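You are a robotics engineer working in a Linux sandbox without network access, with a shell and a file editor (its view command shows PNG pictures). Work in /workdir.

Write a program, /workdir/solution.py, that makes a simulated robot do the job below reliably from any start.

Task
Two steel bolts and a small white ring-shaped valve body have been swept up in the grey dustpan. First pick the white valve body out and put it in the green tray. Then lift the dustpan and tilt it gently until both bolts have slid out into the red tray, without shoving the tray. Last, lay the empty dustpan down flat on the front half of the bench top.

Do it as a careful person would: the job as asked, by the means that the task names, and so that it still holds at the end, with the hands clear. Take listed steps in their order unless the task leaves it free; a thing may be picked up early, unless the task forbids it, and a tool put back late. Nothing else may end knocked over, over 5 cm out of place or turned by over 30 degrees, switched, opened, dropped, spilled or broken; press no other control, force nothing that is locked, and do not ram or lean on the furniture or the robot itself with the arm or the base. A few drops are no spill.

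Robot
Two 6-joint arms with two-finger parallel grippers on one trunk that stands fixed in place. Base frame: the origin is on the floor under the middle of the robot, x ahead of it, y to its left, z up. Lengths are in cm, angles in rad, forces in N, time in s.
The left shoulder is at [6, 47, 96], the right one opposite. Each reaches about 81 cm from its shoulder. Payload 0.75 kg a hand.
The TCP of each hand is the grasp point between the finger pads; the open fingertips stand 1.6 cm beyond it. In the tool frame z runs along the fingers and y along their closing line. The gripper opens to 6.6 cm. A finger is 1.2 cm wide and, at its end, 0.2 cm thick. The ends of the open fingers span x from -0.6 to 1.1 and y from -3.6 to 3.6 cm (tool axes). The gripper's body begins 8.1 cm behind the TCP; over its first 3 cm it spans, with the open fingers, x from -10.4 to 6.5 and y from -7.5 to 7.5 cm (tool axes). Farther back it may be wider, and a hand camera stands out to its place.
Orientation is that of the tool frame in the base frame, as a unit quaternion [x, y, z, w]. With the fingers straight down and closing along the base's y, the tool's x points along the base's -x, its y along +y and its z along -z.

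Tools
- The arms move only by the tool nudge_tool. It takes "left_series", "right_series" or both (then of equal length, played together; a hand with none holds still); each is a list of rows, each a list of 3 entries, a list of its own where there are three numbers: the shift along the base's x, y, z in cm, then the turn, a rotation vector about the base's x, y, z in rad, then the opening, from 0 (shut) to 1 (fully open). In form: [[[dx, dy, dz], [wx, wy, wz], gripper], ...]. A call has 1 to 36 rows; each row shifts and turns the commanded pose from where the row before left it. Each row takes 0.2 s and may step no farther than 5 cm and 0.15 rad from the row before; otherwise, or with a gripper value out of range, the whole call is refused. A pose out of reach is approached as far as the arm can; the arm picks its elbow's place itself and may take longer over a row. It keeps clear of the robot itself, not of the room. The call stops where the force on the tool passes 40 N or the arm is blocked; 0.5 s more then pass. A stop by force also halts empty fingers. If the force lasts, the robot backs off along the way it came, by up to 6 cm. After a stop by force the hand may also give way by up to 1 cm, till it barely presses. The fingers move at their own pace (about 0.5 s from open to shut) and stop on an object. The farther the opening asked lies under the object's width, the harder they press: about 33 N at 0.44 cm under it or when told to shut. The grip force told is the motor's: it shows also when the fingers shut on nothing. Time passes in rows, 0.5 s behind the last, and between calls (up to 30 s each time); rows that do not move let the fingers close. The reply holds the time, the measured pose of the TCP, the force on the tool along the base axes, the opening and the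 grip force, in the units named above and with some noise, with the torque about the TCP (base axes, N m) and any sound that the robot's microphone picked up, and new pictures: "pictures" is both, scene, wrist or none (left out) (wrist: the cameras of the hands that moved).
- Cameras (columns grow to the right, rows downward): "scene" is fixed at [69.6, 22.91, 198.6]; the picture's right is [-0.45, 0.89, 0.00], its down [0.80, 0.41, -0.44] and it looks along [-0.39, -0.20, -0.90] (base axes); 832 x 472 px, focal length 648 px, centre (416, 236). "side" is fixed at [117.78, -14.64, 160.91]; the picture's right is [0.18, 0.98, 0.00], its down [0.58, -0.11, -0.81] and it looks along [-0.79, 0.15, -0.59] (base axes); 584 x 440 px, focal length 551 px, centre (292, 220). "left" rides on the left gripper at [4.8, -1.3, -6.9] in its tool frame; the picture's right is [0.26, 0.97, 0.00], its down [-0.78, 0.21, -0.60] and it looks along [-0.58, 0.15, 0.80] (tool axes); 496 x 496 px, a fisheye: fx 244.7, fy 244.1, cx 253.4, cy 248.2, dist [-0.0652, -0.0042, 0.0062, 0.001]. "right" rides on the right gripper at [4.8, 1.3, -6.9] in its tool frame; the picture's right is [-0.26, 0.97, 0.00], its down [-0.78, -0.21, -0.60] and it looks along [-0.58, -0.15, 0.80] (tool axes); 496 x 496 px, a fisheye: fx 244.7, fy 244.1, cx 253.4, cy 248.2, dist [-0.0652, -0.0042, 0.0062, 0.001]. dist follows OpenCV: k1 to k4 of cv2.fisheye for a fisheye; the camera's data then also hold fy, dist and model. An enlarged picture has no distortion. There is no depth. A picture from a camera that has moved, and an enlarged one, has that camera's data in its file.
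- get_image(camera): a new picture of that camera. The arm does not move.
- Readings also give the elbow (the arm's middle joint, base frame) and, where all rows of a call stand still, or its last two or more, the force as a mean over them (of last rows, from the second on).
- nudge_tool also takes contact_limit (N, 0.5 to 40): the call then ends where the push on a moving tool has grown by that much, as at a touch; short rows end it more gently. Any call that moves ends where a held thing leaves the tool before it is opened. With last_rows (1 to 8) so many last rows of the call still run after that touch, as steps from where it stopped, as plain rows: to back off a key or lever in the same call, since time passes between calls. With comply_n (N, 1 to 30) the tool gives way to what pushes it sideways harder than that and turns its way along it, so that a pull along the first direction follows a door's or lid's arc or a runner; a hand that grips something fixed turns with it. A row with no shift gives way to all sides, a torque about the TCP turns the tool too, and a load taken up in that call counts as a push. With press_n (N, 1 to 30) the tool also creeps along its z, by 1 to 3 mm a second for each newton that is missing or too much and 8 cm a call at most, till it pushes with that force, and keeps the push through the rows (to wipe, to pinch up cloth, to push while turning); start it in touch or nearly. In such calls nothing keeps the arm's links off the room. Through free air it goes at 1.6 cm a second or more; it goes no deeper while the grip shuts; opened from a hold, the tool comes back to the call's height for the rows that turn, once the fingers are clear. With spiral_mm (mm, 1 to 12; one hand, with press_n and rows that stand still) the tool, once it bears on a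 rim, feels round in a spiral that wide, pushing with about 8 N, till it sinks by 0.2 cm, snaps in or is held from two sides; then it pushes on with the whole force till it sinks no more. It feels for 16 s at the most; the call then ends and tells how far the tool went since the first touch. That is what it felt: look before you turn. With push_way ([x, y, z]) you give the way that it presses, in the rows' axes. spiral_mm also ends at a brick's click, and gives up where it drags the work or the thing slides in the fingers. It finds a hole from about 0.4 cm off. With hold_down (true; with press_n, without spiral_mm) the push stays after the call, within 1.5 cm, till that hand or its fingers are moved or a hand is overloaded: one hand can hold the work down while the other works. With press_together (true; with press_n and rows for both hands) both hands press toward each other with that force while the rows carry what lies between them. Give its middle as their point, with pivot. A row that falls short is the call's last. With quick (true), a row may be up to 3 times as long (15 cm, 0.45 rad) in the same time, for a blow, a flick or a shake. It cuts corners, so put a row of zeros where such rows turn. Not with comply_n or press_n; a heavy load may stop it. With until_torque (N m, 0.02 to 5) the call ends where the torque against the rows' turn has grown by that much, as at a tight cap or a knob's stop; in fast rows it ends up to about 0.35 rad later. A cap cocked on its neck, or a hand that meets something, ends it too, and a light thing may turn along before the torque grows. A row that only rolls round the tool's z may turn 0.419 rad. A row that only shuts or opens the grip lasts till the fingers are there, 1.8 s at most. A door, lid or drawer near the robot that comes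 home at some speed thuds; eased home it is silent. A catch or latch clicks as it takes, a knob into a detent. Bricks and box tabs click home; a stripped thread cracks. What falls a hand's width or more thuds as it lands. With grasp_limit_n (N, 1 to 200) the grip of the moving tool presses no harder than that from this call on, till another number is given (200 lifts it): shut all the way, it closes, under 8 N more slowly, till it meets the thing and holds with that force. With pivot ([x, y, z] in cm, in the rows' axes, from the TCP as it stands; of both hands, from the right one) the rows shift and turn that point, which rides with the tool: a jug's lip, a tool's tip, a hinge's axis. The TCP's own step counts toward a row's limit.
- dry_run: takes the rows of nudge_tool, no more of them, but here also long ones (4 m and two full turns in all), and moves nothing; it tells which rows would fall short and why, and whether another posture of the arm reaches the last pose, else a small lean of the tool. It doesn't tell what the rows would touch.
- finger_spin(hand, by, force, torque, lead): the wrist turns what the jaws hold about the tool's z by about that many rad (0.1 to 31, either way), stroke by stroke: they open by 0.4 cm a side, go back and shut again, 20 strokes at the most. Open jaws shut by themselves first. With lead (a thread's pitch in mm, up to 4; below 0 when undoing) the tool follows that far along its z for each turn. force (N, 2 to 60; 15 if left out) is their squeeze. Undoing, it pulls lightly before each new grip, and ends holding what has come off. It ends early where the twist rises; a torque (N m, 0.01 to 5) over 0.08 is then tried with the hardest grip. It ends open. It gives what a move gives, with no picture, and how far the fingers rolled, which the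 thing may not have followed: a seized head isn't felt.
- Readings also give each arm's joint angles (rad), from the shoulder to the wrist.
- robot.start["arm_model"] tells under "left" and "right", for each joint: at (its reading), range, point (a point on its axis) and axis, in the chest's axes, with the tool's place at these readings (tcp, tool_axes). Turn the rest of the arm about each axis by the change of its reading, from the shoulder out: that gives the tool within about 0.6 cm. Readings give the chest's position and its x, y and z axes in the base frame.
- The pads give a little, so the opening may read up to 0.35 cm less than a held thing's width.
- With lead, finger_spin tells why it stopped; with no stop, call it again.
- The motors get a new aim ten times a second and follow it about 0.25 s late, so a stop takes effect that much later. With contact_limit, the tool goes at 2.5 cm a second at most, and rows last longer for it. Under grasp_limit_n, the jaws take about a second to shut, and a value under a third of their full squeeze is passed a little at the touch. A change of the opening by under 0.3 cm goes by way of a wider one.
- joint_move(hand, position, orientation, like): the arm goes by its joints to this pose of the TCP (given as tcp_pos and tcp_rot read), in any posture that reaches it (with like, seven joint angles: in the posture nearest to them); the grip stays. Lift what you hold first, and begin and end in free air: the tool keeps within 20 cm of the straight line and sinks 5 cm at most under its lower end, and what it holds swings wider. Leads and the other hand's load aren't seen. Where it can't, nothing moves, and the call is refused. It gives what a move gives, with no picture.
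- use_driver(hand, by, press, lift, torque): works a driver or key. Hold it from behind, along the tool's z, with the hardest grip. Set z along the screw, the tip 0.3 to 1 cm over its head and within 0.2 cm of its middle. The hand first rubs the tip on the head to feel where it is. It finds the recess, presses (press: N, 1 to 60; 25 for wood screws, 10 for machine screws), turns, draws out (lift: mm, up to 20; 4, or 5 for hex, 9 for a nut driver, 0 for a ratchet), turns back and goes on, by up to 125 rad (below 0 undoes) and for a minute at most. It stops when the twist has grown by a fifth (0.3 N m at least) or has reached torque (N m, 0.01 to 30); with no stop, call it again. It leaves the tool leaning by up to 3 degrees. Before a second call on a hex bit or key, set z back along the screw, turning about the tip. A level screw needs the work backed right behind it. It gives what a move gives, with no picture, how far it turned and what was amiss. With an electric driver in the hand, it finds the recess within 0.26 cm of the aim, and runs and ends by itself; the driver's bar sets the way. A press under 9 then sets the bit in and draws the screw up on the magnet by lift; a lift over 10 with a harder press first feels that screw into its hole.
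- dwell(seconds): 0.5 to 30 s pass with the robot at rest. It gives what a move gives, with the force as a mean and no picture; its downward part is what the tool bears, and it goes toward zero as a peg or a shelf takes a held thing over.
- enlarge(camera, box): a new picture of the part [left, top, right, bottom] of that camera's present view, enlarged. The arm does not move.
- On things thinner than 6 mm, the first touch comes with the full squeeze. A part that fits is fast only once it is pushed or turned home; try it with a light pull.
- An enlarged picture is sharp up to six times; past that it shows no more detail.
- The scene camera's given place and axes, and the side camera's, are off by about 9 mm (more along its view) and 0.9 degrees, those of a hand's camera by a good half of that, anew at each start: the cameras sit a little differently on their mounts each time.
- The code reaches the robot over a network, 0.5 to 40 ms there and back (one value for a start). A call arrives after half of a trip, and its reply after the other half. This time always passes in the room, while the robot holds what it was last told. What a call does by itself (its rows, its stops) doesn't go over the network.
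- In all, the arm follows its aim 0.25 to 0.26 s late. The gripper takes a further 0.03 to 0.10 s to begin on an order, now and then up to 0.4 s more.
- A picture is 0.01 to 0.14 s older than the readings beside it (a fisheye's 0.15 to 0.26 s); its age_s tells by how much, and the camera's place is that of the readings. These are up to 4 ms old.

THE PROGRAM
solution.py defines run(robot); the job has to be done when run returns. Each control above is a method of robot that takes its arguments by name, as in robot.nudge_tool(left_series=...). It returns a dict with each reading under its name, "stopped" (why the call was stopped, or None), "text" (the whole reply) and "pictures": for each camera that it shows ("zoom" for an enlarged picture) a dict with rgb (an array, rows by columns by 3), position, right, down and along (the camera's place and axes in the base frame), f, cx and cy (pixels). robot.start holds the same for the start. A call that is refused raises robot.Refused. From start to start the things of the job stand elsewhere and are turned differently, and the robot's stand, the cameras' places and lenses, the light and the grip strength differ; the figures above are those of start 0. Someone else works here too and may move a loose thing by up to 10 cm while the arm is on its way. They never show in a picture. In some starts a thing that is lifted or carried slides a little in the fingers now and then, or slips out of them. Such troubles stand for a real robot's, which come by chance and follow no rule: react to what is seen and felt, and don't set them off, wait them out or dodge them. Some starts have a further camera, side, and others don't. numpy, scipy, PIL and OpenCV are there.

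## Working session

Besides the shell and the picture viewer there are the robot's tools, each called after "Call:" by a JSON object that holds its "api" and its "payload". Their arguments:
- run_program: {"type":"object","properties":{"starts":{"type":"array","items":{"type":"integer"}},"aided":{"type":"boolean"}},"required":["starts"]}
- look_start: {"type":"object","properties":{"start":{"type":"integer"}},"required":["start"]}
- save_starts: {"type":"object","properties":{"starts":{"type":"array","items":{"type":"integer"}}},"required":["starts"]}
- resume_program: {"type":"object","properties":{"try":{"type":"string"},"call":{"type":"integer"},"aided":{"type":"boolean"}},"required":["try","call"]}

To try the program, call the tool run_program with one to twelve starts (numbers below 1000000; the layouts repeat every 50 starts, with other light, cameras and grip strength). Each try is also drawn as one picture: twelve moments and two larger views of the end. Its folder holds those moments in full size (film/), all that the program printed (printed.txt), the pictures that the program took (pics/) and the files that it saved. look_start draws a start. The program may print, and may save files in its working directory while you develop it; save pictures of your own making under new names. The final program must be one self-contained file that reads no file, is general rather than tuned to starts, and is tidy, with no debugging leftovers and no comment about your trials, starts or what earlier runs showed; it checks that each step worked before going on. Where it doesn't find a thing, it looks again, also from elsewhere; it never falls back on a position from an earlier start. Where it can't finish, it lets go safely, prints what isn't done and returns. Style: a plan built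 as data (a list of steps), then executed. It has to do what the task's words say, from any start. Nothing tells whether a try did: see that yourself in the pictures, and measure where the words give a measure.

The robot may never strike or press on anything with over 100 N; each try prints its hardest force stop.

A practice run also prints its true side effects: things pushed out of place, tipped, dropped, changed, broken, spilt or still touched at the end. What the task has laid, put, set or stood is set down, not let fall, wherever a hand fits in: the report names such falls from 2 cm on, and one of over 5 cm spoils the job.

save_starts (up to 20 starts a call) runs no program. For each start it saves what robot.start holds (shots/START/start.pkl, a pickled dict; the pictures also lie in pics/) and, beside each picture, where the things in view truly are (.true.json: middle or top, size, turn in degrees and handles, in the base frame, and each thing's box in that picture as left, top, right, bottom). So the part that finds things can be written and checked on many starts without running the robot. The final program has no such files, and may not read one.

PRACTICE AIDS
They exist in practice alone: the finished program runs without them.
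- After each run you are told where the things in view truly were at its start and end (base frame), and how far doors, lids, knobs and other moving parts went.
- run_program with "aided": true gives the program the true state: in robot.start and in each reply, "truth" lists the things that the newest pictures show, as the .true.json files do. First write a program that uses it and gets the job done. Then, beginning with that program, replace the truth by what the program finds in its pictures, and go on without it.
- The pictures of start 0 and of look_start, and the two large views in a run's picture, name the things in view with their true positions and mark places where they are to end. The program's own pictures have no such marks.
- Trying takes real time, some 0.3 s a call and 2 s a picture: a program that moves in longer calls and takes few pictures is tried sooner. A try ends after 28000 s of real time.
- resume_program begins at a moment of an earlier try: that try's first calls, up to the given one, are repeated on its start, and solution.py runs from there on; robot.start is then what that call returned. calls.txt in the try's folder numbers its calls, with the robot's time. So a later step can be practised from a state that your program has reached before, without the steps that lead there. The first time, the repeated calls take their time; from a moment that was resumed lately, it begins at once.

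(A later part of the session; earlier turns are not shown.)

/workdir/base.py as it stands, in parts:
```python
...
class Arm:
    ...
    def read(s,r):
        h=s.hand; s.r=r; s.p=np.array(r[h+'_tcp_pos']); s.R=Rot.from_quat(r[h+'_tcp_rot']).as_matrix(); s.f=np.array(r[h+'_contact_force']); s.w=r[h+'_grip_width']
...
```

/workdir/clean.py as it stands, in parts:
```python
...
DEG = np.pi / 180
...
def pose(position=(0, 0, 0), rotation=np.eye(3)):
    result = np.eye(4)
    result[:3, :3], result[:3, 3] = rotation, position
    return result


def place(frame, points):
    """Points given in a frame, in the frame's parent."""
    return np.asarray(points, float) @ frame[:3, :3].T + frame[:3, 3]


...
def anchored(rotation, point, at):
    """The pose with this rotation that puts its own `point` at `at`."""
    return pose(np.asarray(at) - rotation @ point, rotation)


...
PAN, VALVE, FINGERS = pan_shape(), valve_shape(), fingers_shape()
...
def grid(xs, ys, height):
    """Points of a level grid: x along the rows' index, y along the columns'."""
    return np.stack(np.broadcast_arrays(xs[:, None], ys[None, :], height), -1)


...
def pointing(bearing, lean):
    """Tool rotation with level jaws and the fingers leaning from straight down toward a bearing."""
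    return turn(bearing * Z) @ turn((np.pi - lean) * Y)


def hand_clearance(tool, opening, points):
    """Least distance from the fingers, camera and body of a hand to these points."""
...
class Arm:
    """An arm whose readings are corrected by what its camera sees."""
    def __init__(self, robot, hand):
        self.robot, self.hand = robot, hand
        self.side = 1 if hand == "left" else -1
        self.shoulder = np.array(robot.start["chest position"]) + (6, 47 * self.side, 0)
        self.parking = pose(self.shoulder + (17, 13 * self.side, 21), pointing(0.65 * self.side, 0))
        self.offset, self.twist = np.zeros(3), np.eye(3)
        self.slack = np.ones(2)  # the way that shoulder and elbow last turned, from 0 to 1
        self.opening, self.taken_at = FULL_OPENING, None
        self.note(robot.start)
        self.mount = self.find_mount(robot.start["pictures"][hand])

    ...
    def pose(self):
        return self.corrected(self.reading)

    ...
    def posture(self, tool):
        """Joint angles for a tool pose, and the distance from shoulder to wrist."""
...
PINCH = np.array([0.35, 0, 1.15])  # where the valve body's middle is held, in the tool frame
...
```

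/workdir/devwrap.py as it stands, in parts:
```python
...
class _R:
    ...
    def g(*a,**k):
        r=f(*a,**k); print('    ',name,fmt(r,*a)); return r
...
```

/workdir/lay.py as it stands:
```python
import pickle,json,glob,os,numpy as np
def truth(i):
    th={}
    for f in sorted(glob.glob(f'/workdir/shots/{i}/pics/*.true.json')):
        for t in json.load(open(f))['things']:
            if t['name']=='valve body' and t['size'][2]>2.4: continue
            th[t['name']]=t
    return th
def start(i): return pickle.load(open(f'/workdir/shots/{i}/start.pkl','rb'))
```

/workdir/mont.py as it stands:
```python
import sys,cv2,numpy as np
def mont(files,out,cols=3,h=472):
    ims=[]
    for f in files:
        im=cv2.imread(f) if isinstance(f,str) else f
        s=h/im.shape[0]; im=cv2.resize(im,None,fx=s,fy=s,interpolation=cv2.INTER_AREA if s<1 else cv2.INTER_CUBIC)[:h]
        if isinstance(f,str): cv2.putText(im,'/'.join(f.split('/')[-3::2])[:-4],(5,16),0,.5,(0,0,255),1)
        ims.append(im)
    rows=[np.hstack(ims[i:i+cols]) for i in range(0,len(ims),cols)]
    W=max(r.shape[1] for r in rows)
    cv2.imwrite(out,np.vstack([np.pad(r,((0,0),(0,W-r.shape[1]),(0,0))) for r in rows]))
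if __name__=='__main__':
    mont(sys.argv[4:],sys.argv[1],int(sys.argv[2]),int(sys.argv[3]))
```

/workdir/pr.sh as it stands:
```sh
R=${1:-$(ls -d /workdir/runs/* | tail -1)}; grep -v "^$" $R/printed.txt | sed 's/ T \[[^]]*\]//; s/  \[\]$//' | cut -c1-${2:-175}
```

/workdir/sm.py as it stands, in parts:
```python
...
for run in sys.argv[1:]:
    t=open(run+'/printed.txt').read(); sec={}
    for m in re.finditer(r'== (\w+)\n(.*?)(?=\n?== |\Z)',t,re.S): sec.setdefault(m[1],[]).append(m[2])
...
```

Call:
{"api": "run_program", "payload": {"starts": [18,3,5,9,12,13,14,16,20,24], "aided": true}}

```text
start 18: the program ran to its end; ended at 273 s after 134 calls; force stops 0; side effects: none; picture: runs/016_start18/film.png
truly, at the start (base frame, cm): valve body middle [47.7, 2.0, 89.5], turned -90.0 degrees; passed tray middle [46.1, 21.0, 90.0], turned 9.0 degrees; dustpan middle [43.9, -6.0, 91.2], turned 0.0 degrees; scrap tray middle [42.4, -41.9, 90.2], turned 111.0 degrees; bolt middle [47.7, -3.0, 89.2], turned -90.0 degrees; bolt middle [47.7, -9.0, 89.2], turned -90.0 degrees; bench top top [55.0, 10.0, 88.0], turned -90.0 degrees
truly, at the end (base frame, cm): valve body middle [46.0, 21.3, 89.4], turned -80.0 degrees; passed tray middle [46.1, 21.0, 90.0], turned 9.0 degrees; dustpan middle [44.0, -9.2, 91.2], turned 0.0 degrees; scrap tray middle [42.5, -42.1, 90.2], turned 112.0 degrees; bolt middle [44.3, -44.8, 89.2], turned -167.0 degrees; bolt middle [40.3, -48.5, 89.2], turned -147.0 degrees; bench top top [55.0, 10.0, 88.0], turned -90.0 degrees
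truly, parts that move: kitchen scale tare button slides from 0 (shut) to 2 (open) mm: -0 at the start, -0 to -0 on the way, -0 at the end; seal test button slides from 0 (shut) to 4 (open) mm: -0 at the start, -0 to -0 on the way, -0 at the end

start 3: the program ran to its end; ended at 196 s after 93 calls; force stops 0; side effects: none; picture: runs/016_start3/film.png
truly, at the start (base frame, cm): valve body middle [47.7, 7.0, 89.5], turned -90.0 degrees; passed tray middle [44.3, 25.9, 90.0], turned -15.0 degrees; dustpan middle [43.9, -1.0, 91.2], turned 0.0 degrees; scrap tray middle [40.4, -39.1, 90.2], turned -163.0 degrees; bolt middle [47.7, 2.0, 89.2], turned -90.0 degrees; bolt middle [47.7, -4.0, 89.2], turned -90.0 degrees; bench top top [55.0, 15.0, 88.0], turned -90.0 degrees
truly, at the end (base frame, cm): valve body middle [44.5, 26.0, 89.4], turned -101.0 degrees; passed tray middle [44.3, 25.9, 90.0], turned -15.0 degrees; dustpan middle [44.1, -1.2, 91.2], turned -1.0 degrees; scrap tray middle [41.2, -40.3, 90.2], turned -163.0 degrees; bolt middle [41.8, -34.9, 89.1], turned 133.0 degrees; bolt middle [42.0, -45.8, 88.8], turned -112.0 degrees; bench top top [55.0, 15.0, 88.0], turned -90.0 degrees
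truly, parts that move: kitchen scale tare button slides from 0 (shut) to 2 (open) mm: -0 at the start, -0 to -0 on the way, -0 at the end; seal test button slides from 0 (shut) to 4 (open) mm: -0 at the start, -0 to -0 on the way, -0 at the end

start 5: the program ran to its end; ended at 189 s after 88 calls; force stops 0; side effects: none; picture: runs/016_start5/film.png
truly, at the start (base frame, cm): valve body middle [47.7, 7.0, 89.5], turned -90.0 degrees; passed tray middle [42.5, 39.4, 90.0], turned -90.0 degrees; dustpan middle [43.9, -1.0, 91.2], turned 0.0 degrees; scrap tray middle [44.6, -37.9, 90.2], turned 157.0 degrees; bolt middle [47.7, 2.0, 89.2], turned -90.0 degrees; bolt middle [47.7, -4.0, 89.2], turned -90.0 degrees; bench top top [55.0, 15.0, 88.0], turned -90.0 degrees
truly, at the end (base frame, cm): valve body middle [42.3, 38.8, 89.4], turned -2.0 degrees; passed tray middle [42.5, 39.4, 90.0], turned -90.0 degrees; dustpan middle [44.1, -3.7, 91.2], turned 0.0 degrees; scrap tray middle [44.8, -38.0, 90.2], turned 158.0 degrees; bolt middle [47.0, -44.0, 89.1], turned -134.0 degrees; bolt middle [47.1, -39.3, 88.9], turned 43.0 degrees; bench top top [55.0, 15.0, 88.0], turned -90.0 degrees
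truly, parts that move: kitchen scale tare button slides from 0 (shut) to 2 (open) mm: -0 at the start, -0 to -0 on the way, -0 at the end; seal test button slides from 0 (shut) to 4 (open) mm: -0 at the start, -0 to -0 on the way, -0 at the end; sealing screw turns from 0 (shut) to 1980 (open) degrees: 0 at the start, 0 to 0 on the way, 0 at the end; sealing pad slides from 0 (shut) to 4 (open) mm: -0 at the start, -0 to -0 on the way, -0 at the end; pressure plate slides from 0 (shut) to 52 (open) mm: 0 at the start, 0 to 0 on the way, 0 at the end

start 9: the program ran to its end; ended at 185 s after 86 calls; force stops 0; side effects: none; picture: runs/016_start9/film.png
truly, at the start (base frame, cm): valve body middle [47.7, 12.0, 89.5], turned -90.0 degrees; passed tray middle [46.7, 26.9, 90.0], turned -178.0 degrees; dustpan middle [43.9, 4.0, 91.2], turned 0.0 degrees; scrap tray middle [43.5, -33.5, 90.2], turned 33.0 degrees; bolt middle [47.7, 7.0, 89.2], turned -90.0 degrees; bolt middle [47.7, 1.0, 89.2], turned -90.0 degrees; bench top top [55.0, 20.0, 88.0], turned -90.0 degrees
truly, at the end (base frame, cm): valve body middle [46.7, 27.3, 89.4], turned -92.0 degrees; passed tray middle [46.7, 26.9, 90.0], turned -178.0 degrees; dustpan middle [44.1, 2.8, 91.2], turned 0.0 degrees; scrap tray middle [43.4, -33.6, 90.2], turned 32.0 degrees; bolt middle [39.6, -36.1, 89.1], turned -40.0 degrees; bolt middle [42.8, -39.1, 89.1], turned -180.0 degrees; bench top top [55.0, 20.0, 88.0], turned -90.0 degrees
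truly, parts that move: kitchen scale tare button slides from 0 (shut) to 2 (open) mm: -0 at the start, -0 to -0 on the way, -0 at the end

start 12: the program ran to its end; ended at 176 s after 82 calls; force stops 0; side effects: none; picture: runs/016_start12/film.png
truly, at the start (base frame, cm): valve body middle [47.7, 7.0, 89.5], turned -90.0 degrees; passed tray middle [45.2, 33.5, 90.0], turned 124.0 degrees; dustpan middle [43.9, -1.0, 91.2], turned 0.0 degrees; scrap tray middle [53.2, -26.3, 90.2], turned -175.0 degrees; bolt middle [47.7, 2.0, 89.2], turned -90.0 degrees; bolt middle [47.7, -4.0, 89.2], turned -90.0 degrees; bench top top [55.0, 15.0, 88.0], turned -90.0 degrees
truly, at the end (base frame, cm): valve body middle [45.3, 33.7, 89.4], turned -141.0 degrees; passed tray middle [45.2, 33.5, 90.0], turned 124.0 degrees; dustpan middle [44.0, -2.6, 91.2], turned 0.0 degrees; scrap tray middle [53.2, -26.5, 90.2], turned -175.0 degrees; bolt middle [55.5, -24.9, 91.1], turned 87.0 degrees; bolt middle [56.0, -28.6, 89.1], turned 44.0 degrees; bench top top [55.0, 15.0, 88.0], turned -90.0 degrees
truly, parts that move: kitchen scale tare button slides from 0 (shut) to 2 (open) mm: -0 at the start, -0 to -0 on the way, -0 at the end; seal test button slides from 0 (shut) to 4 (open) mm: -0 at the start, -0 to -0 on the way, -0 at the end; pressure plate slides from 0 (shut) to 52 (open) mm: 0 at the start, 0 to 0 on the way, 0 at the end; right press button slides from 0 (shut) to 4 (open) mm: -0 at the start, -0 to -0 on the way, -0 at the end

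start 13: the program ran to its end; ended at 145 s after 79 calls; force stops 2, the hardest at 40 N; side effects: none; picture: runs/016_start13/film.png
truly, at the start (base frame, cm): valve body middle [52.7, 7.0, 89.5], turned -90.0 degrees; passed tray middle [45.3, 34.7, 90.0], turned 101.0 degrees; dustpan middle [48.9, -1.0, 91.2], turned 0.0 degrees; scrap tray middle [51.2, -45.5, 90.2], turned -69.0 degrees; bolt middle [52.7, 2.0, 89.2], turned -90.0 degrees; bolt middle [52.7, -4.0, 89.2], turned -90.0 degrees; bench top top [60.0, 15.0, 88.0], turned -90.0 degrees
truly, at the end (base frame, cm): valve body middle [50.9, 7.4, 89.5], turned -59.0 degrees; passed tray middle [45.3, 34.7, 90.0], turned 101.0 degrees; dustpan middle [48.9, -1.0, 91.2], turned 0.0 degrees; scrap tray middle [51.2, -45.5, 90.2], turned -69.0 degrees; bolt middle [52.7, 2.0, 89.2], turned -90.0 degrees; bolt middle [52.7, -4.0, 89.2], turned -90.0 degrees; bench top top [60.0, 15.0, 88.0], turned -90.0 degrees
truly, parts that move: kitchen scale tare button slides from 0 (shut) to 2 (open) mm: -0 at the start, -0 to -0 on the way, -0 at the end; seal test button slides from 0 (shut) to 4 (open) mm: -0 at the start, -0 to -0 on the way, -0 at the end

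start 14: the program ran to its end; ended at 195 s after 92 calls; force stops 0; side effects: none; picture: runs/016_start14/film.png
truly, at the start (base frame, cm): valve body middle [42.7, 12.0, 89.5], turned -90.0 degrees; passed tray middle [44.8, 27.4, 90.0], turned -78.0 degrees; dustpan middle [38.9, 4.0, 91.2], turned 0.0 degrees; scrap tray middle [39.2, -31.8, 90.2], turned 48.0 degrees; bolt middle [42.7, 7.0, 89.2], turned -90.0 degrees; bolt middle [42.7, 1.0, 89.2], turned -90.0 degrees; bench top top [50.0, 20.0, 88.0], turned -90.0 degrees
truly, at the end (base frame, cm): valve body middle [44.7, 27.2, 89.4], turned -142.0 degrees; passed tray middle [44.8, 27.4, 90.0], turned -78.0 degrees; dustpan middle [39.0, 1.8, 91.2], turned 0.0 degrees; scrap tray middle [39.2, -32.2, 90.2], turned 48.0 degrees; bolt middle [42.4, -38.2, 89.2], turned -111.0 degrees; bolt middle [44.6, -37.6, 89.3], turned 45.0 degrees; bench top top [50.0, 20.0, 88.0], turned -90.0 degrees
truly, parts that move: kitchen scale tare button slides from 0 (shut) to 2 (open) mm: -0 at the start, -0 to -0 on the way, -0 at the end; seal test button slides from 0 (shut) to 4 (open) mm: -0 at the start, -0 to -0 on the way, -0 at the end

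start 16: the program ran to its end; ended at 203 s after 98 calls; force stops 0; side effects: none; picture: runs/016_start16/film.png
truly, at the start (base frame, cm): valve body middle [47.7, 17.0, 89.5], turned -90.0 degrees; passed tray middle [49.7, 34.9, 90.0], turned -84.0 degrees; dustpan middle [43.9, 9.0, 91.2], turned 0.0 degrees; scrap tray middle [45.5, -36.1, 90.2], turned -101.0 degrees; bolt middle [47.7, 12.0, 89.2], turned -90.0 degrees; bolt middle [47.7, 6.0, 89.2], turned -90.0 degrees; bench top top [55.0, 25.0, 88.0], turned -90.0 degrees
truly, at the end (base frame, cm): valve body middle [49.9, 35.1, 89.4], turned -153.0 degrees; passed tray middle [49.7, 34.9, 90.0], turned -84.0 degrees; dustpan middle [44.1, 6.5, 91.2], turned 0.0 degrees; scrap tray middle [45.5, -37.0, 90.2], turned -104.0 degrees; bolt middle [49.1, -40.8, 89.2], turned -176.0 degrees; bolt middle [40.0, -37.8, 88.9], turned -80.0 degrees; bench top top [55.0, 25.0, 88.0], turned -90.0 degrees
truly, parts that move: kitchen scale tare button slides from 0 (shut) to 2 (open) mm: -0 at the start, -0 to -0 on the way, -0 at the end

start 20: the program ran to its end; ended at 182 s after 84 calls; force stops 0; side effects: none; picture: runs/016_start20/film.png
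truly, at the start (base frame, cm): valve body middle [52.7, 7.0, 89.5], turned -90.0 degrees; passed tray middle [51.1, 37.2, 90.0], turned -106.0 degrees; dustpan middle [48.9, -1.0, 91.2], turned 0.0 degrees; scrap tray middle [59.2, -34.6, 90.2], turned -83.0 degrees; bolt middle [52.7, 2.0, 89.2], turned -90.0 degrees; bolt middle [52.7, -4.0, 89.2], turned -90.0 degrees; bench top top [60.0, 15.0, 88.0], turned -90.0 degrees
truly, at the end (base frame, cm): valve body middle [51.1, 37.5, 89.4], turned -20.0 degrees; passed tray middle [51.1, 37.2, 90.0], turned -106.0 degrees; dustpan middle [49.1, -3.3, 91.2], turned 0.0 degrees; scrap tray middle [59.4, -35.1, 90.2], turned -83.0 degrees; bolt middle [65.1, -35.9, 88.9], turned 57.0 degrees; bolt middle [60.3, -38.6, 89.2], turned -30.0 degrees; bench top top [60.0, 15.0, 88.0], turned -90.0 degrees
truly, parts that move: kitchen scale tare button slides from 0 (shut) to 2 (open) mm: -0 at the start, -0 to -0 on the way, -0 at the end; seal test button slides from 0 (shut) to 4 (open) mm: -0 at the start, -0 to -0 on the way, -0 at the end; sealing screw turns from 0 (shut) to 1980 (open) degrees: 0 at the start, 0 to 0 on the way, 0 at the end

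start 24: the program ran to its end; ended at 183 s after 83 calls; force stops 0; side effects: none; picture: runs/016_start24/film.png
truly, at the start (base frame, cm): valve body middle [42.7, 2.0, 89.5], turned -90.0 degrees; passed tray middle [43.7, 26.3, 90.0], turned -110.0 degrees; dustpan middle [38.9, -6.0, 91.2], turned 0.0 degrees; scrap tray middle [43.9, -38.3, 90.2], turned 140.0 degrees; bolt middle [42.7, -3.0, 89.2], turned -90.0 degrees; bolt middle [42.7, -9.0, 89.2], turned -90.0 degrees; bench top top [50.0, 10.0, 88.0], turned -90.0 degrees
truly, at the end (base frame, cm): valve body middle [43.6, 26.5, 89.4], turned -20.0 degrees; passed tray middle [43.7, 26.3, 90.0], turned -110.0 degrees; dustpan middle [38.9, -8.7, 91.2], turned 0.0 degrees; scrap tray middle [43.7, -39.1, 90.2], turned 139.0 degrees; bolt middle [48.5, -37.4, 89.1], turned -132.0 degrees; bolt middle [45.7, -45.1, 88.9], turned -122.0 degrees; bench top top [50.0, 10.0, 88.0], turned -90.0 degrees
truly, parts that move: kitchen scale tare button slides from 0 (shut) to 2 (open) mm: -0 at the start, -0 to -0 on the way, -0 at the end; seal test button slides from 0 (shut) to 4 (open) mm: -0 at the start, -0 to -0 on the way, -0 at the end
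```

```bash
cd /workdir && python3 sm.py runs/016_*
```

```text
016_start12 Lpan 0.92 valve 0.89 green 0.90 Rpan 0.66 zoom 0.83 missz -0.6/0.9 F29 tray [6.8, 6.7, 6.5] skew ['12'] ['cpu 53']
016_start13 Lpan 0.80 valve 0.33 green - Rpan - zoom 0.93 missz -9.3/6.7 F37 tray [] skew [] ['cpu 48']
       #12 t24 nudge l [ 0.5  -2.26 -9.81] -> [52.32  9.85 99.69] F [ 8. -4.  4.] w 4.8  ('left hand out of reach, approached as far as the arm can', 'row 5 (row 5: the arm is
     Could not put the valve body in the green tray: the left hand does not get to its place
       #26 t52 nudge l [-0.04 -0.16  1.18] -> [52.88  8.   96.94] F [-8.  6. -0.] w 4.8  ('left hand out of reach, approached as far as the arm can', 'row 3 (row 3: the arm is
       #28 t54 nudge l [ 0.2  -0.16  2.56] -> [52.9   7.94 96.68] F [-6.  4.  1.] w 4.8  ('left hand out of reach, approached as far as the arm can', 'row 1 (row 1: the arm is
     Could not put the valve body in the green tray: the left arm stopped in row 7 (left hand): the force on the tool passed its limit at 40 N (the readings are from after the
       #31 t59 nudge l [-0.1   0.07  8.97] -> [52.75  7.86 94.13] F [ 2. -2.  1.] w 4.8  ('left hand out of reach, approached as far as the arm can', 'row 4 (row 4: the arm is
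       #39 t76 nudge l [ 7.11 -4.88 -7.38] -> [ 52.17  10.37 102.87] F [-8.  4. -0.] w 6.6  ('left hand out of reach, approached as far as the arm can', 'row 8 (row 8: the arm
       #43 t82 nudge l [ 0.23 -0.34 -0.7 ] -> [52.58  8.22 95.35] F [-5.  5.  2.] w 4.8  ('left hand out of reach, approached as far as the arm can', 'row 2 (row 2: the arm is
       #44 t84 nudge l [ 0.11 -0.23 -0.88] -> [52.41  8.23 94.07] F [-13.   8.  -2.] w 4.8  ('left hand out of reach, approached as far as the arm can', 'row 3 (row 3: the arm
       #45 t85 nudge l [ 0.28 -0.24  0.4 ] -> [52.61  8.08 94.96] F [-8.  5.  1.] w 4.8  ('left hand out of reach, approached as far as the arm can', 'row 3 (row 3: the arm is
     Could not put the valve body in the green tray: the valve body is not where it was
       #47 t87 nudge l [-0.14  0.11  7.57] -> [52.55  8.17 95.22] F [-5.  4.  2.] w 4.8  ('left hand out of reach, approached as far as the arm can', 'row 2 (row 2: the arm is
       #55 t103 nudge l [ 7.15 -4.92 -7.34] -> [ 52.17  10.31 103.24] F [-6.  4.  0.] w 6.6  ('left hand out of reach, approached as far as the arm can', 'row 8 (row 8: the ar
       #60 t111 nudge l [ 0.46 -0.86 -2.42] -> [52.74  8.08 93.46] F [-13.   9.  -0.] w 4.8  ('left hand out of reach, approached as far as the arm can', 'row 3 (row 3: the ar
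       #61 t112 nudge l [ 0.38 -0.77 -1.14] -> [52.79  7.83 92.74] F [-8.  5.  2.] w 4.8  ('left hand out of reach, approached as far as the arm can', 'row 3 (row 3: the arm i
       #62 t114 nudge l [ 0.33 -0.52 -0.42] -> [52.81  7.62 92.34] F [-5.  4.  2.] w 4.8  ('left hand out of reach, approached as far as the arm can', 'row 3 (row 3: the arm i
     Could not put the valve body in the green tray: the left arm stopped in row 4 (left hand): the force on the tool passed its limit at 40 N (the readings are from after the
       #67 t121 nudge l [-0.1   0.07 10.88] -> [52.17  7.81 91.36] F [ 7. -5. -1.] w 4.8  ('left hand out of reach, approached as far as the arm can', 'row 4 (row 4: the arm i
       #75 t138 nudge l [ 7.37 -6.4  -6.77] -> [ 48.13   9.61 105.34] F [-6.  6. -1.] w 6.6  ('left hand out of reach, approached as far as the arm can', 'row 6 (row 6: the ar
       #76 t139 nudge l [ 1.69 -1.38 -1.79] -> [ 48.28   9.48 104.87] F [-5.  5. -0.] w 6.6  ('left hand out of reach, approached as far as the arm can', 'row 2 (row 2: the ar
     Could not put the valve body in the green tray: the left hand does not get to its place
     Not done: put the valve body in the green tray; pour both bolts into the red tray; lay the dustpan flat on the bench; confirm that the parts lie in their trays
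016_start14 Lpan 0.82 valve 0.88 green 0.99 Rpan 0.70 zoom 0.88 missz -1.1/0.7 F25 tray [7.0, 7.0, 8.0] skew ['24'] ['cpu 55']
016_start16 Lpan 0.91 valve 0.95 green 0.88 Rpan 0.66 zoom 0.88 missz -1.0/1.3 F30 tray [6.8, 6.8, 6.9] skew ['12'] ['cpu 55']
016_start18 Lpan 0.91 valve 0.91 green 0.91 Rpan 0.63 zoom 0.82 missz -1.6/0.8 F34 tray [8.3, 8.3, 6.7] skew ['18', '18'] ['cpu 78']
     Could not lay the dustpan flat on the bench: the dustpan does not come down onto the bench
     Could not let go: the dustpan does not come down onto the bench
016_start20 Lpan 0.83 valve 0.94 green 0.92 Rpan 0.63 zoom 0.91 missz -0.8/1.8 F37 tray [7.0, 7.0, 7.4] skew ['12'] ['cpu 51']
016_start24 Lpan 0.88 valve 0.96 green 0.89 Rpan 0.67 zoom 0.84 missz -0.8/1.4 F28 tray [6.0, 6.0, 6.9] skew ['12'] ['cpu 54']
016_start3 Lpan 0.76 valve 0.86 green 0.82 Rpan 0.70 zoom 0.84 missz -1.0/1.0 F25 tray [6.6, 6.7, 6.8] skew ['12'] ['cpu 57']
016_start5 Lpan 0.85 valve 0.89 green 0.87 Rpan 0.70 zoom 0.84 missz -0.7/2.5 F33 tray [6.2, 6.3, 8.3] skew ['12'] ['cpu 55']
016_start9 Lpan 0.82 valve 0.85 green 0.86 Rpan 0.74 zoom 0.85 missz -1.2/1.7 F33 tray [6.2, 6.2, 7.6] skew ['12'] ['cpu 50']
```

```bash
cd /workdir && sh pr.sh runs/016_start13 330 | sed -n '/== pick_valve/,$p' | head -34; sh pr.sh runs/016_start13 400 | grep -A12 '#24 ' | head -30
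```

```text
== pick_valve
  #7 enlarge scene 
     fit VALVE [52.32  5.89 89.55][0. 0. 0.] d [-2.64  7.98  0.  ] [0. 0. 0.] share 0.98
     choose_pinch (array([ 0.  , -0.34, -0.94]), array([1., 0., 0.]), np.float64(59.2), np.float64(0.86))
  #8 t18 joint l  -> [ 45.23  15.35 110.26] F [-21.  13. -12.] w 6.6 
  #9 t20 nudge l [ 7.09 -4.94 -7.29] -> [ 52.27  10.2  102.38] F [ 5. -3.  3.] w 6.6 
       miss [-0.05 -0.21 -0.59]
  #10 get_image left 
     fit PAN [42.43  0.88 85.61][1.4 6.7 4. ] d [-1.69  3.16 -2.39] [3.9 6.8 0.1] share 0.80
  #11 t23 nudge l [0. 0. 0.] -> [ 52.14  10.24 102.78] F [-11.   6.  -1.] w 4.8 
  #12 t24 nudge l [ 0.5  -2.26 -9.81] -> [52.32  9.85 99.69] F [ 8. -4.  4.] w 4.8  ('left hand out of reach, approached as far as the arm can', 'row 5 (row 5: the arm is stretched; short by 0.9 cm and 0.017 rad)')
       miss [-0.3   1.85  6.72]
Could not put the valve body in the green tray: the left hand does not get to its place
== lay_pan_down
== put_things_back
== release_valve
  #13 t27 nudge l [-6.54  4.63 10.82] -> [ 46.06  14.17 108.72] F [-1. -1. -9.] w 4.8 
       miss [-0.08 -0.06  0.5 ]
  #14 t29 joint l  -> [ 23.51  60.27 116.6 ] F [10.  5. 10.] w 4.8 
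== release_pan
  #15 t30 nudge r [0. 0. 0.] -> [ 23.22 -60.14 116.56] F [ 4. -2.  4.] w 5.2 
== survey
  #16 get_image scene 
     fit PAN [44.07 -2.3  88.  ][0.9 0.  0. ] d [ 6.07 -2.3   0.  ] [0.  0.  0.9] share 0.95
  #17 enlarge scene 
     fit PAN [44.13 -2.28 88.17][ 1.   0.9 -0.5] d [0.05 0.02 0.17] [-0.5  0.8  0.1] share 0.93
     things_in_pan (11.4, array([ 6.8, -5.5]), array([9.6, 9.3]))
     find_tray ('red', '[ 51.61 -47.    88.  ][21.7  0.   0. ]')
     find_tray ('green', '[44.39 33.43 88.  ][101.9   0.    0. ]')
== pick_valve
  #18 enlarge scene 
     fit VALVE [52.32  5.9  89.55][0. 0. 0.] d [-2.64  7.98  0.  ] [0. 0. 0.] share 0.98
     choose_pinch (array([ 0.  , -0.34, -0.94]), array([1., 0., 0.]), np.float64(59.2), np.float64(0.87))
  #19 t39 nudge l [0. 0. 0.] -> [ 23.34  60.26 116.52] F [5. 2. 2.] w 6.6 
  #24 t48 nudge l [0. 0. 0.] -> [ 52.14  10.43 102.27] F [-5.  3.  2.] w 4.8 
  #25 t51 nudge l [ 0.8  -2.61 -6.11] -> [52.97  7.99 94.98] F [-2.  1. -3.] w 4.8 
       miss [ 0.04  0.16 -1.18]
  #26 t52 nudge l [-0.04 -0.16  1.18] -> [52.88  8.   96.94] F [-8.  6. -0.] w 4.8  ('left hand out of reach, approached as far as the arm can', 'row 3 (row 3: the arm is stretched; short by 0.5 cm and 0.0 rad)')
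       miss [-0.05  0.17  0.78]
  #27 t53 nudge l [ 0.05 -0.17 -0.78] -> [52.79  7.95 93.59] F [ 19. -12.   0.] w 4.8 
       miss [-0.14  0.12 -2.57]
  #28 t54 nudge l [ 0.2  -0.16  2.56] -> [52.9   7.94 96.68] F [-6.  4.  1.] w 4.8  ('left hand out of reach, approached as far as the arm can', 'row 1 (row 1: the arm is stretched; short by 0.8 cm and 0.017 rad)')
       miss [-0.03  0.11  0.52]
  #29 get_image left 
     fit VALVE [52.24  5.83 89.45][0. 0. 0.] d [-0.08 -0.06 -0.1 ] [0. 0. 0.] share 0.96
  #30 t58 nudge l [-0.15 -0.1  -1.19] -> [52.69  7.93 92.79] F [ 20. -13.   6.] w 4.8 stopped in row 7 (left hand): the force on the tool passed its limit at 40 N (the readings are from after the stop); the commanded pose is now the measured one
Could not put the valve body in the green tray: the left arm stopped in row 7 (left hand): the force on the tool passed its limit at 40 N (the readings are from after the stop); the commanded pose is now the measured one
```

```bash
cd /workdir && sh pr.sh runs/016_start3 260 | sed -n '/== pour_bolts/,/== check_pan_empty/p' | grep -v "miss\|find_tray"; sh pr.sh runs/016_start18 200 | sed -n '/== lay_pan_down/,/Could not/p' | grep -v "things_in\|find_tray" | head -36
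```

```text
== pour_bolts
  #51 t99 nudge r [-5.82 -8.    1.18] -> [25.72 -8.42 99.44] F [  2.  12. -12.] w 2.23 
  #52 t100 nudge r [-0.02 -0.07 -1.64] -> [25.64 -8.77 99.14] F [1. 4. 1.] w 2.23 
  #53 enlarge scene dustp [36.7, -10.9, 98.1] y-10 t4 z93.7 | bolt [41.0, -8.6, 96.4] y-100 t4 z95.4 | bolt [40.0, -14.5, 96.3] y-100 t4 z95.3
     fit PAN [ 33.06 -11.38  94.78][-9.6 -3.7  0.4] d [ 0.43 -0.07  0.11] [-0.1 -0.2  0.5] share 0.97
     things_in_pan (5.0, array([ 7.8, -5.7]), array([8.6, 5.7]))
  #54 t105 nudge r [-5.91 -7.55  0.81] -> [ 19.65 -16.03  99.18] F [ -0.  13. -12.] w 2.23 
  #55 t106 nudge r [ 0.08 -0.21 -0.24] -> [ 19.64 -16.34  99.2 ] F [ -2.  12. -10.] w 2.23 
  #56 enlarge scene dustp [30.1, -20.5, 98.1] y-20 t3 z93.7 | bolt [34.7, -19.0, 96.5] y-110 t4 z95.5 | bolt [32.7, -24.7, 96.3] y-110 t4 z95.3
     fit PAN [ 26.7  -20.25  94.92][-20.   -3.6   0.5] d [ 0.03 -0.06  0.1 ] [ 0.1 -0.1 -0.1] share 0.95
     things_in_pan (4.9, array([ 7.8, -5.7]), array([8.6, 5.5]))
  #57 t111 nudge r [-5.83 -7.32 -0.54] -> [ 13.75 -23.51  98.97] F [ -2.  11. -12.] w 2.23 
  #58 enlarge scene dustp [23.2, -29.5, 97.7] y-30 t3 z93.5 | bolt [28.1, -28.9, 96.0] y-120 t3 z95.0 | bolt [25.0, -34.1, 95.9] y-120 t3 z94.9
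     fit PAN [ 20.16 -28.68  94.47][-30.   -3.    0.7] d [-0.   -0.15 -0.11] [-0.  -0.2 -0. ] share 0.96
     things_in_pan (4.7, array([ 7.8, -5.7]), array([8.6, 5.5]))
  #59 t116 nudge r [1.02 0.01 3.72] -> [ 14.74 -23.81 102.63] F [ -1.  -1. -11.] w 2.23 
  #60 enlarge scene dustp [23.8, -29.7, 99.5] y-31 t7 z94.0 | bolt [28.4, -28.9, 97.1] y-121 t7 z96.1 | bolt [25.3, -34.1, 97.0] y-121 t7 z96.0
     fit PAN [ 20.33 -28.53  97.08][-30.6   6.7   0. ] d [-0.07  0.12  0.12] [-0.   0.1 -0.1] share 0.93
     things_in_pan (6.0, array([ 8. , -5.9]), array([8.8, 5.5]))
  #61 t121 nudge r [ 1.42 -0.67  3.7 ] -> [ 16.09 -24.45 106.18] F [ -2.  -0. -11.] w 2.23 
  #62 enlarge scene dustp [24.7, -29.9, 101.5] y-30 t16 z93.7 | bolt [28.9, -28.9, 98.6] y-120 t15 z97.5 | bolt [25.9, -34.1, 98.6] y-120 t15 z97.5
     fit PAN [ 20.92 -28.6   99.88][-30.2  15.3  -0.3] d [-0.03  0.09  0.16] [-0.2 -0.  -0.1] share 0.91
     things_in_pan (6.6, array([ 8.2, -5.9]), array([9. , 5.5]))
  #63 t128 nudge r [ 1.28 -0.83  2.7 ] -> [ 17.28 -25.11 109.1 ] F [-3.  6. -5.] w 2.23 
  #64 enlarge scene dustp [25.7, -30.4, 103.3] y-30 t21 z93.9 | scrap [41.2, -40.3, 90.2] y-163 t0 z88.0 | bolt [41.8, -34.9, 89.1] y133 t60 z87.8 | bolt [42.0, -45.8, 88.8] y-112 t172 z87.6
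     fit PAN [ 21.78 -28.95 102.19][-29.9  20.8   0.3] d [ 0.17 -0.08 -0.1 ] [-0.1 -0.  -0.1] share 0.90
     things_in_pan 0
  #65 t131 nudge r [ 0.74 -1.57 -0.3 ] -> [ 18.   -26.57 109.  ] F [-5. 11. -1.] w 2.23 
  #66 enlarge scene dustp [26.4, -31.9, 103.1] y-30 t22 z93.7
     fit PAN [ 22.47 -30.46 102.06][-30.3  21.1   0.1] d [ 0.04 -0.03  0.01] [-0.1 -0.1  0.1] share 0.93
     things_in_pan 0
  #67 t139 nudge r [ 1.35 -0.51  2.75] -> [ 19.38 -27.1  111.56] F [-1.  2. -9.] w 2.23 
  #68 enlarge scene dustp [27.3, -32.1, 104.8] y-30 t27 z94.1
     fit PAN [ 23.23 -30.58 104.3 ][-30.   26.6  -0.5] d [-0.04  0.08  0.13] [-0.1  0.  -0.1] share 0.91
     things_in_pan 0
  #69 t142 nudge r [0. 0. 2.] -> [ 19.35 -26.93 113.42] F [ -0.   2. -10.] w 2.23 
  #70 t148 nudge r [ -4.4    2.41 -12.22] -> [ 15.24 -24.8  101.9 ] F [1. 1. 2.] w 2.23 
  #71 enlarge scene dustp [24.9, -30.9, 100.1] y-30 t1 z96.7
     fit PAN [ 21.7  -29.97  97.14][-29.9  -0.2  -0.1] d [ 0.27 -0.3  -0.22] [ 0.4 -0.   0.5] share 0.95
     things_in_pan 0
== check_pan_empty
== lay_pan_down
     choose_resting_place [-0.  -2.5  0. ]
  #66 t142 nudge r [ 6.66  6.98 -1.72] -> [ 26.22 -13.99 100.02] F [-3.  2.  3.] w 2.16 
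       miss [-0.08  0.02  0.02]
  #67 enlarge scene dustp [36.6, -18.9, 99.2] y-20 t1 z95.6
     fit PAN [ 31.16 -17.91  96.47][-20.2   0.    0.7] d [ 0.16  0.09 -0.11] [ 0.5  1.1 -0. ] share 0.84
  #68 t148 nudge r [ 6.59  6.94 -0.91] -> [32.82 -7.32 98.53] F [ -5. -10.  -0.] w 2.16 
       miss [ 0.03 -0.01 -0.31]
  #69 enlarge scene dustp [44.3, -8.4, 97.7] y0 t0 z94.4
     fit PAN [38.6  -9.1  94.97][-0.4  0.4 -0.2] d [ 0.22  0.14 -0.08] [0.4 0.9 0.1] share 0.84
  #70 t153 nudge r [-0.36 -0.28 -5.76] -> [32.55 -7.46 93.02] F [ 1. -2.  4.] w 2.16 
       miss [ 0.05 -0.06  0.  ]
  #71 enlarge scene dustp [43.9, -8.4, 92.3] y0 t1 z88.9
     fit PAN [38.33 -9.07 89.23][-0.1  0.1 -0. ] d [-0.02  0.18 -0.25] [ 0.3 -0.1  0.3] share 0.85
  #72 t156 nudge r [ 0.03  0.17 -1.23] -> [32.58 -7.45 91.87] F [ -2. -11.   6.] w 2.16 
       miss [0.05 0.07 0.29]
  #73 enlarge scene dustp [43.9, -8.4, 91.3] y0 t1 z87.7
     fit PAN [38.32 -9.13 88.4 ][-0.6 -0.6 -0.4] d [-0.1  -0.02  0.22] [-0.4  0.2 -0.1] share 0.85
  #74 t159 nudge r [ 0.02 -0.14 -0.58] -> [32.58 -7.41 91.77] F [-4. -8. 10.] w 2.16 
       miss [-0.03  0.13  0.43]
  #75 enlarge scene 
     fit PAN [38.36 -9.07 88.35][-0.6 -1.1 -0.5] d [0.03 0.   0.04] [-0.3 -0.4  0. ] share 0.83
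  #76 t162 nudge r [-0.02 -0.39 -0.64] -> [32.55 -7.38 91.73] F [ 2.  3. 10.] w 2.16 
       miss [-0.06  0.18  0.39]
  #77 enlarge scene dustp [43.9, -8.4, 91.4] y0 t3 z87.4
     fit PAN [38.39 -9.04 88.32][-0.5 -1.7 -0.1] d [ 0.08 -0.09  0.05] [-0.6 -1.  -0.2] share 0.85
Could not lay the dustpan flat on the bench: the dustpan does not come down onto the bench
== lay_pan_down
     choose_resting_place [-0.  -2.5  0. ]
  #78 t166 nudge r [0.12 0.19 8.55] -> [32.56 -7.56 97.33] F [ -2.  -0. -14.] w 2.16 
       miss [-0.04 -0.04 -1.58]
  #79 t168 nudge r [0.04 0.04 1.58] -> [32.65 -7.56 98.96] F [ -1.   1. -13.] w 2.16 
       miss [ 0.05 -0.04  0.05]
  #80 enlarge scene dustp [44.1, -8.9, 98.1] y-1 t0 z94.9
     fit PAN [38.46 -9.47 95.29][-1.2  0.6 -0.3] d [ 0.15 -0.24  0.01] [-0.3  0.  -0.5] share 0.85
  #81 t172 nudge r [-0.23  0.07 -7.19] -> [32.6  -7.49 93.47] F [1. 0. 4.] w 2.16 
```

```bash
cd /workdir && cat > t5.py <<'E'
from dev import *
import collections
class Rb: pass
print(collections.Counter((round(truth(i)['dustpan']['centre'][0]+11.1),round(truth(i)['dustpan']['centre'][1]+16)) for i in range(40)))
r=Rb(); r.start=start(13); arm=Arm(r,'left')
for ref in[(60,15),(55,10),(50,5),(60,10),(55,5)]:
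    pan=pose((ref[0]-15.62,ref[1]-16,88)); valve=place(pan,(8.32,8,1.55))
    bolt=place(pan,grid(np.arange(7.4,9.3,.2),np.arange(4.9,5.95,.2),1.0).reshape(-1,3))
    walls=place(pan,PAN.samples[PAN.samples[:,0,2]>1,0][::2])
    print(ref)
    for b in range(-100,-29,10):
        row=[]
        for l in range(15,46,5):
            t=anchored(pointing(b*DEG,l*DEG),PINCH,valve)
            row.append('%.1f/%.1f/%.1f'%(arm.posture(t)[1],hand_clearance(t,4.8,walls),hand_clearance(t,4.8,bolt)))
        print('  ',b,*row)
E
python3 t5.py
```

```text
Counter({(55, 15): 8, (55, 10): 8, (60, 10): 5, (60, 15): 4, (50, 10): 4, (55, 20): 2, (60, 20): 2, (50, 20): 2, (45, 5): 2, (50, 15): 1, (55, 25): 1, (55, 5): 1})
(60, 15)
   -100 60.7/0.4/1.5 59.8/0.1/1.5 59.0/0.0/1.6 58.2/0.0/1.6 57.5/0.0/1.6 56.8/0.0/1.7 56.2/0.0/1.7
   -90 60.0/0.8/1.9 58.8/0.8/1.9 57.7/0.6/1.9 56.7/0.2/1.9 55.7/0.0/2.0 54.7/0.0/2.0 53.8/0.0/2.1
   -80 59.3/0.6/1.5 57.9/0.3/1.5 56.6/0.2/1.5 55.3/0.2/1.6 54.0/0.2/1.6 52.9/0.0/1.7 51.7/0.0/1.7
   -70 58.8/0.5/1.1 57.2/0.1/1.1 55.7/0.0/1.2 54.2/0.0/1.2 52.7/0.0/1.3 51.3/0.0/1.3 50.0/0.0/1.4
   -60 58.4/0.3/0.7 56.7/0.1/0.8 55.0/0.0/0.8 53.3/0.0/0.9 51.7/0.0/1.0 50.1/0.0/1.0 48.7/0.0/1.1
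   -50 58.2/0.0/0.4 56.4/0.0/0.5 54.6/0.0/0.6 52.8/0.0/0.6 51.1/0.0/0.7 49.4/0.0/0.7 47.9/0.0/0.7
   -40 58.1/0.0/0.3 56.3/0.0/0.3 54.4/0.0/0.4 52.6/0.0/0.4 50.9/0.0/0.4 49.2/0.0/0.4 47.6/0.0/0.4
   -30 58.2/0.0/0.2 56.4/0.0/0.2 54.6/0.0/0.2 52.8/0.0/0.2 51.1/0.0/0.2 49.5/0.0/0.2 47.9/0.0/0.2
(55, 10)
   -100 60.1/0.4/1.5 59.0/0.1/1.5 58.0/0.0/1.6 57.0/0.0/1.6 56.1/0.0/1.6 55.3/0.0/1.7 54.5/0.0/1.7
   -90 59.4/0.8/1.9 58.1/0.8/1.9 56.8/0.6/1.9 55.6/0.2/1.9 54.4/0.0/2.0 53.3/0.0/2.0 52.3/0.0/2.1
   -80 58.8/0.6/1.5 57.3/0.3/1.5 55.8/0.2/1.5 54.4/0.2/1.6 53.0/0.2/1.6 51.7/0.0/1.7 50.4/0.0/1.7
   -70 58.4/0.5/1.1 56.7/0.1/1.1 55.1/0.0/1.2 53.4/0.0/1.2 51.9/0.0/1.3 50.4/0.0/1.3 48.9/0.0/1.4
   -60 58.1/0.3/0.7 56.3/0.1/0.8 54.5/0.0/0.8 52.8/0.0/0.9 51.1/0.0/1.0 49.5/0.0/1.0 47.9/0.0/1.1
   -50 58.0/0.0/0.4 56.1/0.0/0.5 54.3/0.0/0.6 52.5/0.0/0.6 50.8/0.0/0.7 49.1/0.0/0.7 47.5/0.0/0.7
   -40 58.0/0.0/0.3 56.2/0.0/0.3 54.4/0.0/0.4 52.6/0.0/0.4 50.9/0.0/0.4 49.2/0.0/0.4 47.6/0.0/0.4
   -30 58.2/0.0/0.2 56.5/0.0/0.2 54.7/0.0/0.2 53.0/0.0/0.2 51.4/0.0/0.2 49.8/0.0/0.2 48.3/0.0/0.2
(50, 5)
   -100 60.3/0.4/1.5 59.1/0.1/1.5 57.9/0.0/1.6 56.7/0.0/1.6 55.6/0.0/1.6 54.6/0.0/1.7 53.7/0.0/1.7
   -90 59.7/0.8/1.9 58.2/0.8/1.9 56.8/0.6/1.9 55.4/0.2/1.9 54.1/0.0/2.0 52.9/0.0/2.0 51.7/0.0/2.1
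   -80 59.2/0.6/1.5 57.6/0.3/1.5 55.9/0.2/1.5 54.4/0.2/1.6 52.9/0.2/1.6 51.4/0.0/1.7 50.1/0.0/1.7
   -70 58.8/0.5/1.1 57.1/0.1/1.1 55.3/0.0/1.2 53.6/0.0/1.2 52.0/0.0/1.3 50.4/0.0/1.3 48.9/0.0/1.4
   -60 58.7/0.3/0.7 56.8/0.1/0.8 55.0/0.0/0.8 53.2/0.0/0.9 51.5/0.0/1.0 49.8/0.0/1.0 48.3/0.0/1.1
   -50 58.6/0.0/0.4 56.8/0.0/0.5 55.0/0.0/0.6 53.2/0.0/0.6 51.4/0.0/0.7 49.8/0.0/0.7 48.2/0.0/0.7
   -40 58.8/0.0/0.3 57.0/0.0/0.3 55.2/0.0/0.4 53.5/0.0/0.4 51.8/0.0/0.4 50.2/0.0/0.4 48.7/0.0/0.4
   -30 59.1/0.0/0.2 57.4/0.0/0.2 55.8/0.0/0.2 54.2/0.0/0.2 52.6/0.0/0.2 51.1/0.0/0.2 49.7/0.0/0.2
(60, 10)
   -100 63.7/0.4/1.5 62.8/0.1/1.5 61.8/0.0/1.6 60.9/0.0/1.6 60.1/0.0/1.6 59.3/0.0/1.7 58.6/0.0/1.7
   -90 63.0/0.8/1.9 61.8/0.8/1.9 60.6/0.6/1.9 59.4/0.2/1.9 58.3/0.0/2.0 57.3/0.0/2.0 56.4/0.0/2.1
   -80 62.4/0.6/1.5 61.0/0.3/1.5 59.5/0.2/1.5 58.1/0.2/1.6 56.8/0.2/1.6 55.6/0.0/1.7 54.4/0.0/1.7
   -70 61.9/0.5/1.1 60.3/0.1/1.1 58.7/0.0/1.2 57.1/0.0/1.2 55.6/0.0/1.3 54.1/0.0/1.3 52.8/0.0/1.4
   -60 61.6/0.3/0.7 59.8/0.1/0.8 58.1/0.0/0.8 56.4/0.0/0.9 54.7/0.0/1.0 53.1/0.0/1.0 51.6/0.0/1.1
   -50 61.4/0.0/0.4 59.6/0.0/0.5 57.8/0.0/0.6 56.0/0.0/0.6 54.2/0.0/0.7 52.6/0.0/0.7 51.0/0.0/0.7
   -40 61.4/0.0/0.3 59.5/0.0/0.3 57.7/0.0/0.4 55.9/0.0/0.4 54.2/0.0/0.4 52.5/0.0/0.4 51.0/0.0/0.4
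   -30 61.5/0.0/0.2 59.7/0.0/0.2 58.0/0.0/0.2 56.3/0.0/0.2 54.6/0.0/0.2 53.0/0.0/0.2 51.5/0.0/0.2
(55, 5)
   -100 63.5/0.4/1.5 62.4/0.1/1.5 61.3/0.0/1.6 60.2/0.0/1.6 59.2/0.0/1.6 58.3/0.0/1.7 57.4/0.0/1.7
   -90 62.9/0.8/1.9 61.5/0.8/1.9 60.2/0.6/1.9 58.9/0.2/1.9 57.6/0.0/2.0 56.4/0.0/2.0 55.3/0.0/2.1
   -80 62.3/0.6/1.5 60.8/0.3/1.5 59.2/0.2/1.5 57.7/0.2/1.6 56.3/0.2/1.6 54.9/0.0/1.7 53.6/0.0/1.7
   -70 61.9/0.5/1.1 60.2/0.1/1.1 58.5/0.0/1.2 56.9/0.0/1.2 55.3/0.0/1.3 53.7/0.0/1.3 52.3/0.0/1.4
   -60 61.7/0.3/0.7 59.9/0.1/0.8 58.1/0.0/0.8 56.3/0.0/0.9 54.6/0.0/1.0 53.0/0.0/1.0 51.4/0.0/1.1
   -50 61.6/0.0/0.4 59.8/0.0/0.5 58.0/0.0/0.6 56.2/0.0/0.6 54.4/0.0/0.7 52.8/0.0/0.7 51.2/0.0/0.7
   -40 61.7/0.0/0.3 59.9/0.0/0.3 58.1/0.0/0.4 56.3/0.0/0.4 54.6/0.0/0.4 53.0/0.0/0.4 51.5/0.0/0.4
   -30 62.0/0.0/0.2 60.2/0.0/0.2 58.5/0.0/0.2 56.9/0.0/0.2 55.3/0.0/0.2 53.8/0.0/0.2 52.3/0.0/0.2
```

```bash
cd /workdir && cat > t5.py <<'E'
from dev import *
import re
for i in range(40):
    t=truth(i); s=start(i); v=np.array(t['valve body']['centre']); c=np.array(s['chest position'])
    runs=sorted(glob.glob('runs/01[456]_start%d'%i)); m=re.findall(r'choose_pinch (.*)',open(runs[-1]+'/printed.txt').read()) if runs else ''
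    dl=np.hypot(*(v-c-(6,47,0))[:2]); g=np.array(t['passed tray']['centre'])
    if dl>59: print(i,v[:2],c,'L %.1f R %.1f'%(dl,np.hypot(*(v-c-(6,-47,0))[:2])),'green',g[:2],'Rg %.0f'%np.hypot(*(g-c-(6,-47,0))[:2]),re.sub('array|np.float64','',m[0]) if m else '')
E
python3 t5.py
```

```text
4 [52.7  2. ] [ 0.   -0.   95.99] L 64.9 R 67.7 green [50.3 22.4] Rg 82 (([ 0.1 , -0.56, -0.82]), ([0.98, 0.17, 0.  ]), (57.2), (0.14))
6 [47.7  2. ] [-0.   -0.02 95.99] L 61.3 R 64.4 green [42.2 30.6] Rg 86 
7 [52.7  7. ] [-0.   -0.01 96.01] L 61.5 R 71.4 green [51. 35.] Rg 94 (([ 0.  , -0.34, -0.94]), ([1., 0., 0.]), (57.7), (0.7))
13 [52.7  7. ] [ 0.    0.02 95.98] L 61.5 R 71.4 green [45.3 34.7] Rg 91 (([ 0.  , -0.34, -0.94]), ([1., 0., 0.]), (59.2), (0.86))
15 [37.7 -3. ] [-0.01 -0.01 95.99] L 59.2 R 54.2 green [38.9 20.3] Rg 75 
17 [52.7  2. ] [ 0.01  0.01 95.99] L 64.9 R 67.7 green [52.8 35.1] Rg 94 
18 [47.7  2. ] [-0.   -0.   96.01] L 61.4 R 64.3 green [46.1 21. ] Rg 79 (([ 0.  , -0.42, -0.91]), ([1., 0., 0.]), (56.6), (0.63))
19 [52.7  2. ] [-0.    0.01 96.  ] L 64.9 R 67.7 green [51.1 20.4] Rg 81 (([ 0.1 , -0.56, -0.82]), ([0.98, 0.17, 0.  ]), (56.9), (0.16))
20 [52.7  7. ] [ 0.01 -0.   95.99] L 61.5 R 71.4 green [51.1 37.2] Rg 96 (([ 0.  , -0.42, -0.91]), ([1., 0., 0.]), (58.7), (0.62))
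22 [47.7  2. ] [-0.01  0.01 96.  ] L 61.4 R 64.3 green [41.  18.6] Rg 74 (([ 0.  , -0.34, -0.94]), ([1., 0., 0.]), (59.8), (0.82))
23 [37.7 -3. ] [ 0.    0.   95.99] L 59.2 R 54.2 green [36.5 21.9] Rg 75 
25 [52.7  2. ] [ 0.    0.01 96.  ] L 64.9 R 67.7 green [52.1 23.4] Rg 84 
26 [47.7  2. ] [ 0.01 -0.   95.99] L 61.3 R 64.3 green [43.4 22.1] Rg 79 
27 [47.7  2. ] [-0.    0.01 96.  ] L 61.4 R 64.3 green [40.6 19.6] Rg 75 
28 [47.7  2. ] [-0.    0.01 96.01] L 61.4 R 64.3 green [44.2 20.6] Rg 78 
29 [47.7  2. ] [ 0.    0.   95.99] L 61.4 R 64.3 green [45.3 28.5] Rg 85 
30 [47.7 -3. ] [-0.02 -0.01 96.01] L 65.1 R 60.6 green [58.8 27.3] Rg 91 
34 [52.7  2. ] [-0.   -0.01 96.  ] L 64.8 R 67.7 green [45.9 24.4] Rg 82 
36 [52.7  7. ] [-0.01 -0.01 96.  ] L 61.5 R 71.4 green [48.8 35. ] Rg 93 
37 [47.7  2. ] [ 0.   -0.01 96.  ] L 61.3 R 64.3 green [41.7 18.9] Rg 75 (([ 0.  , -0.34, -0.94]), ([1., 0., 0.]), (56.0), (0.82))
```

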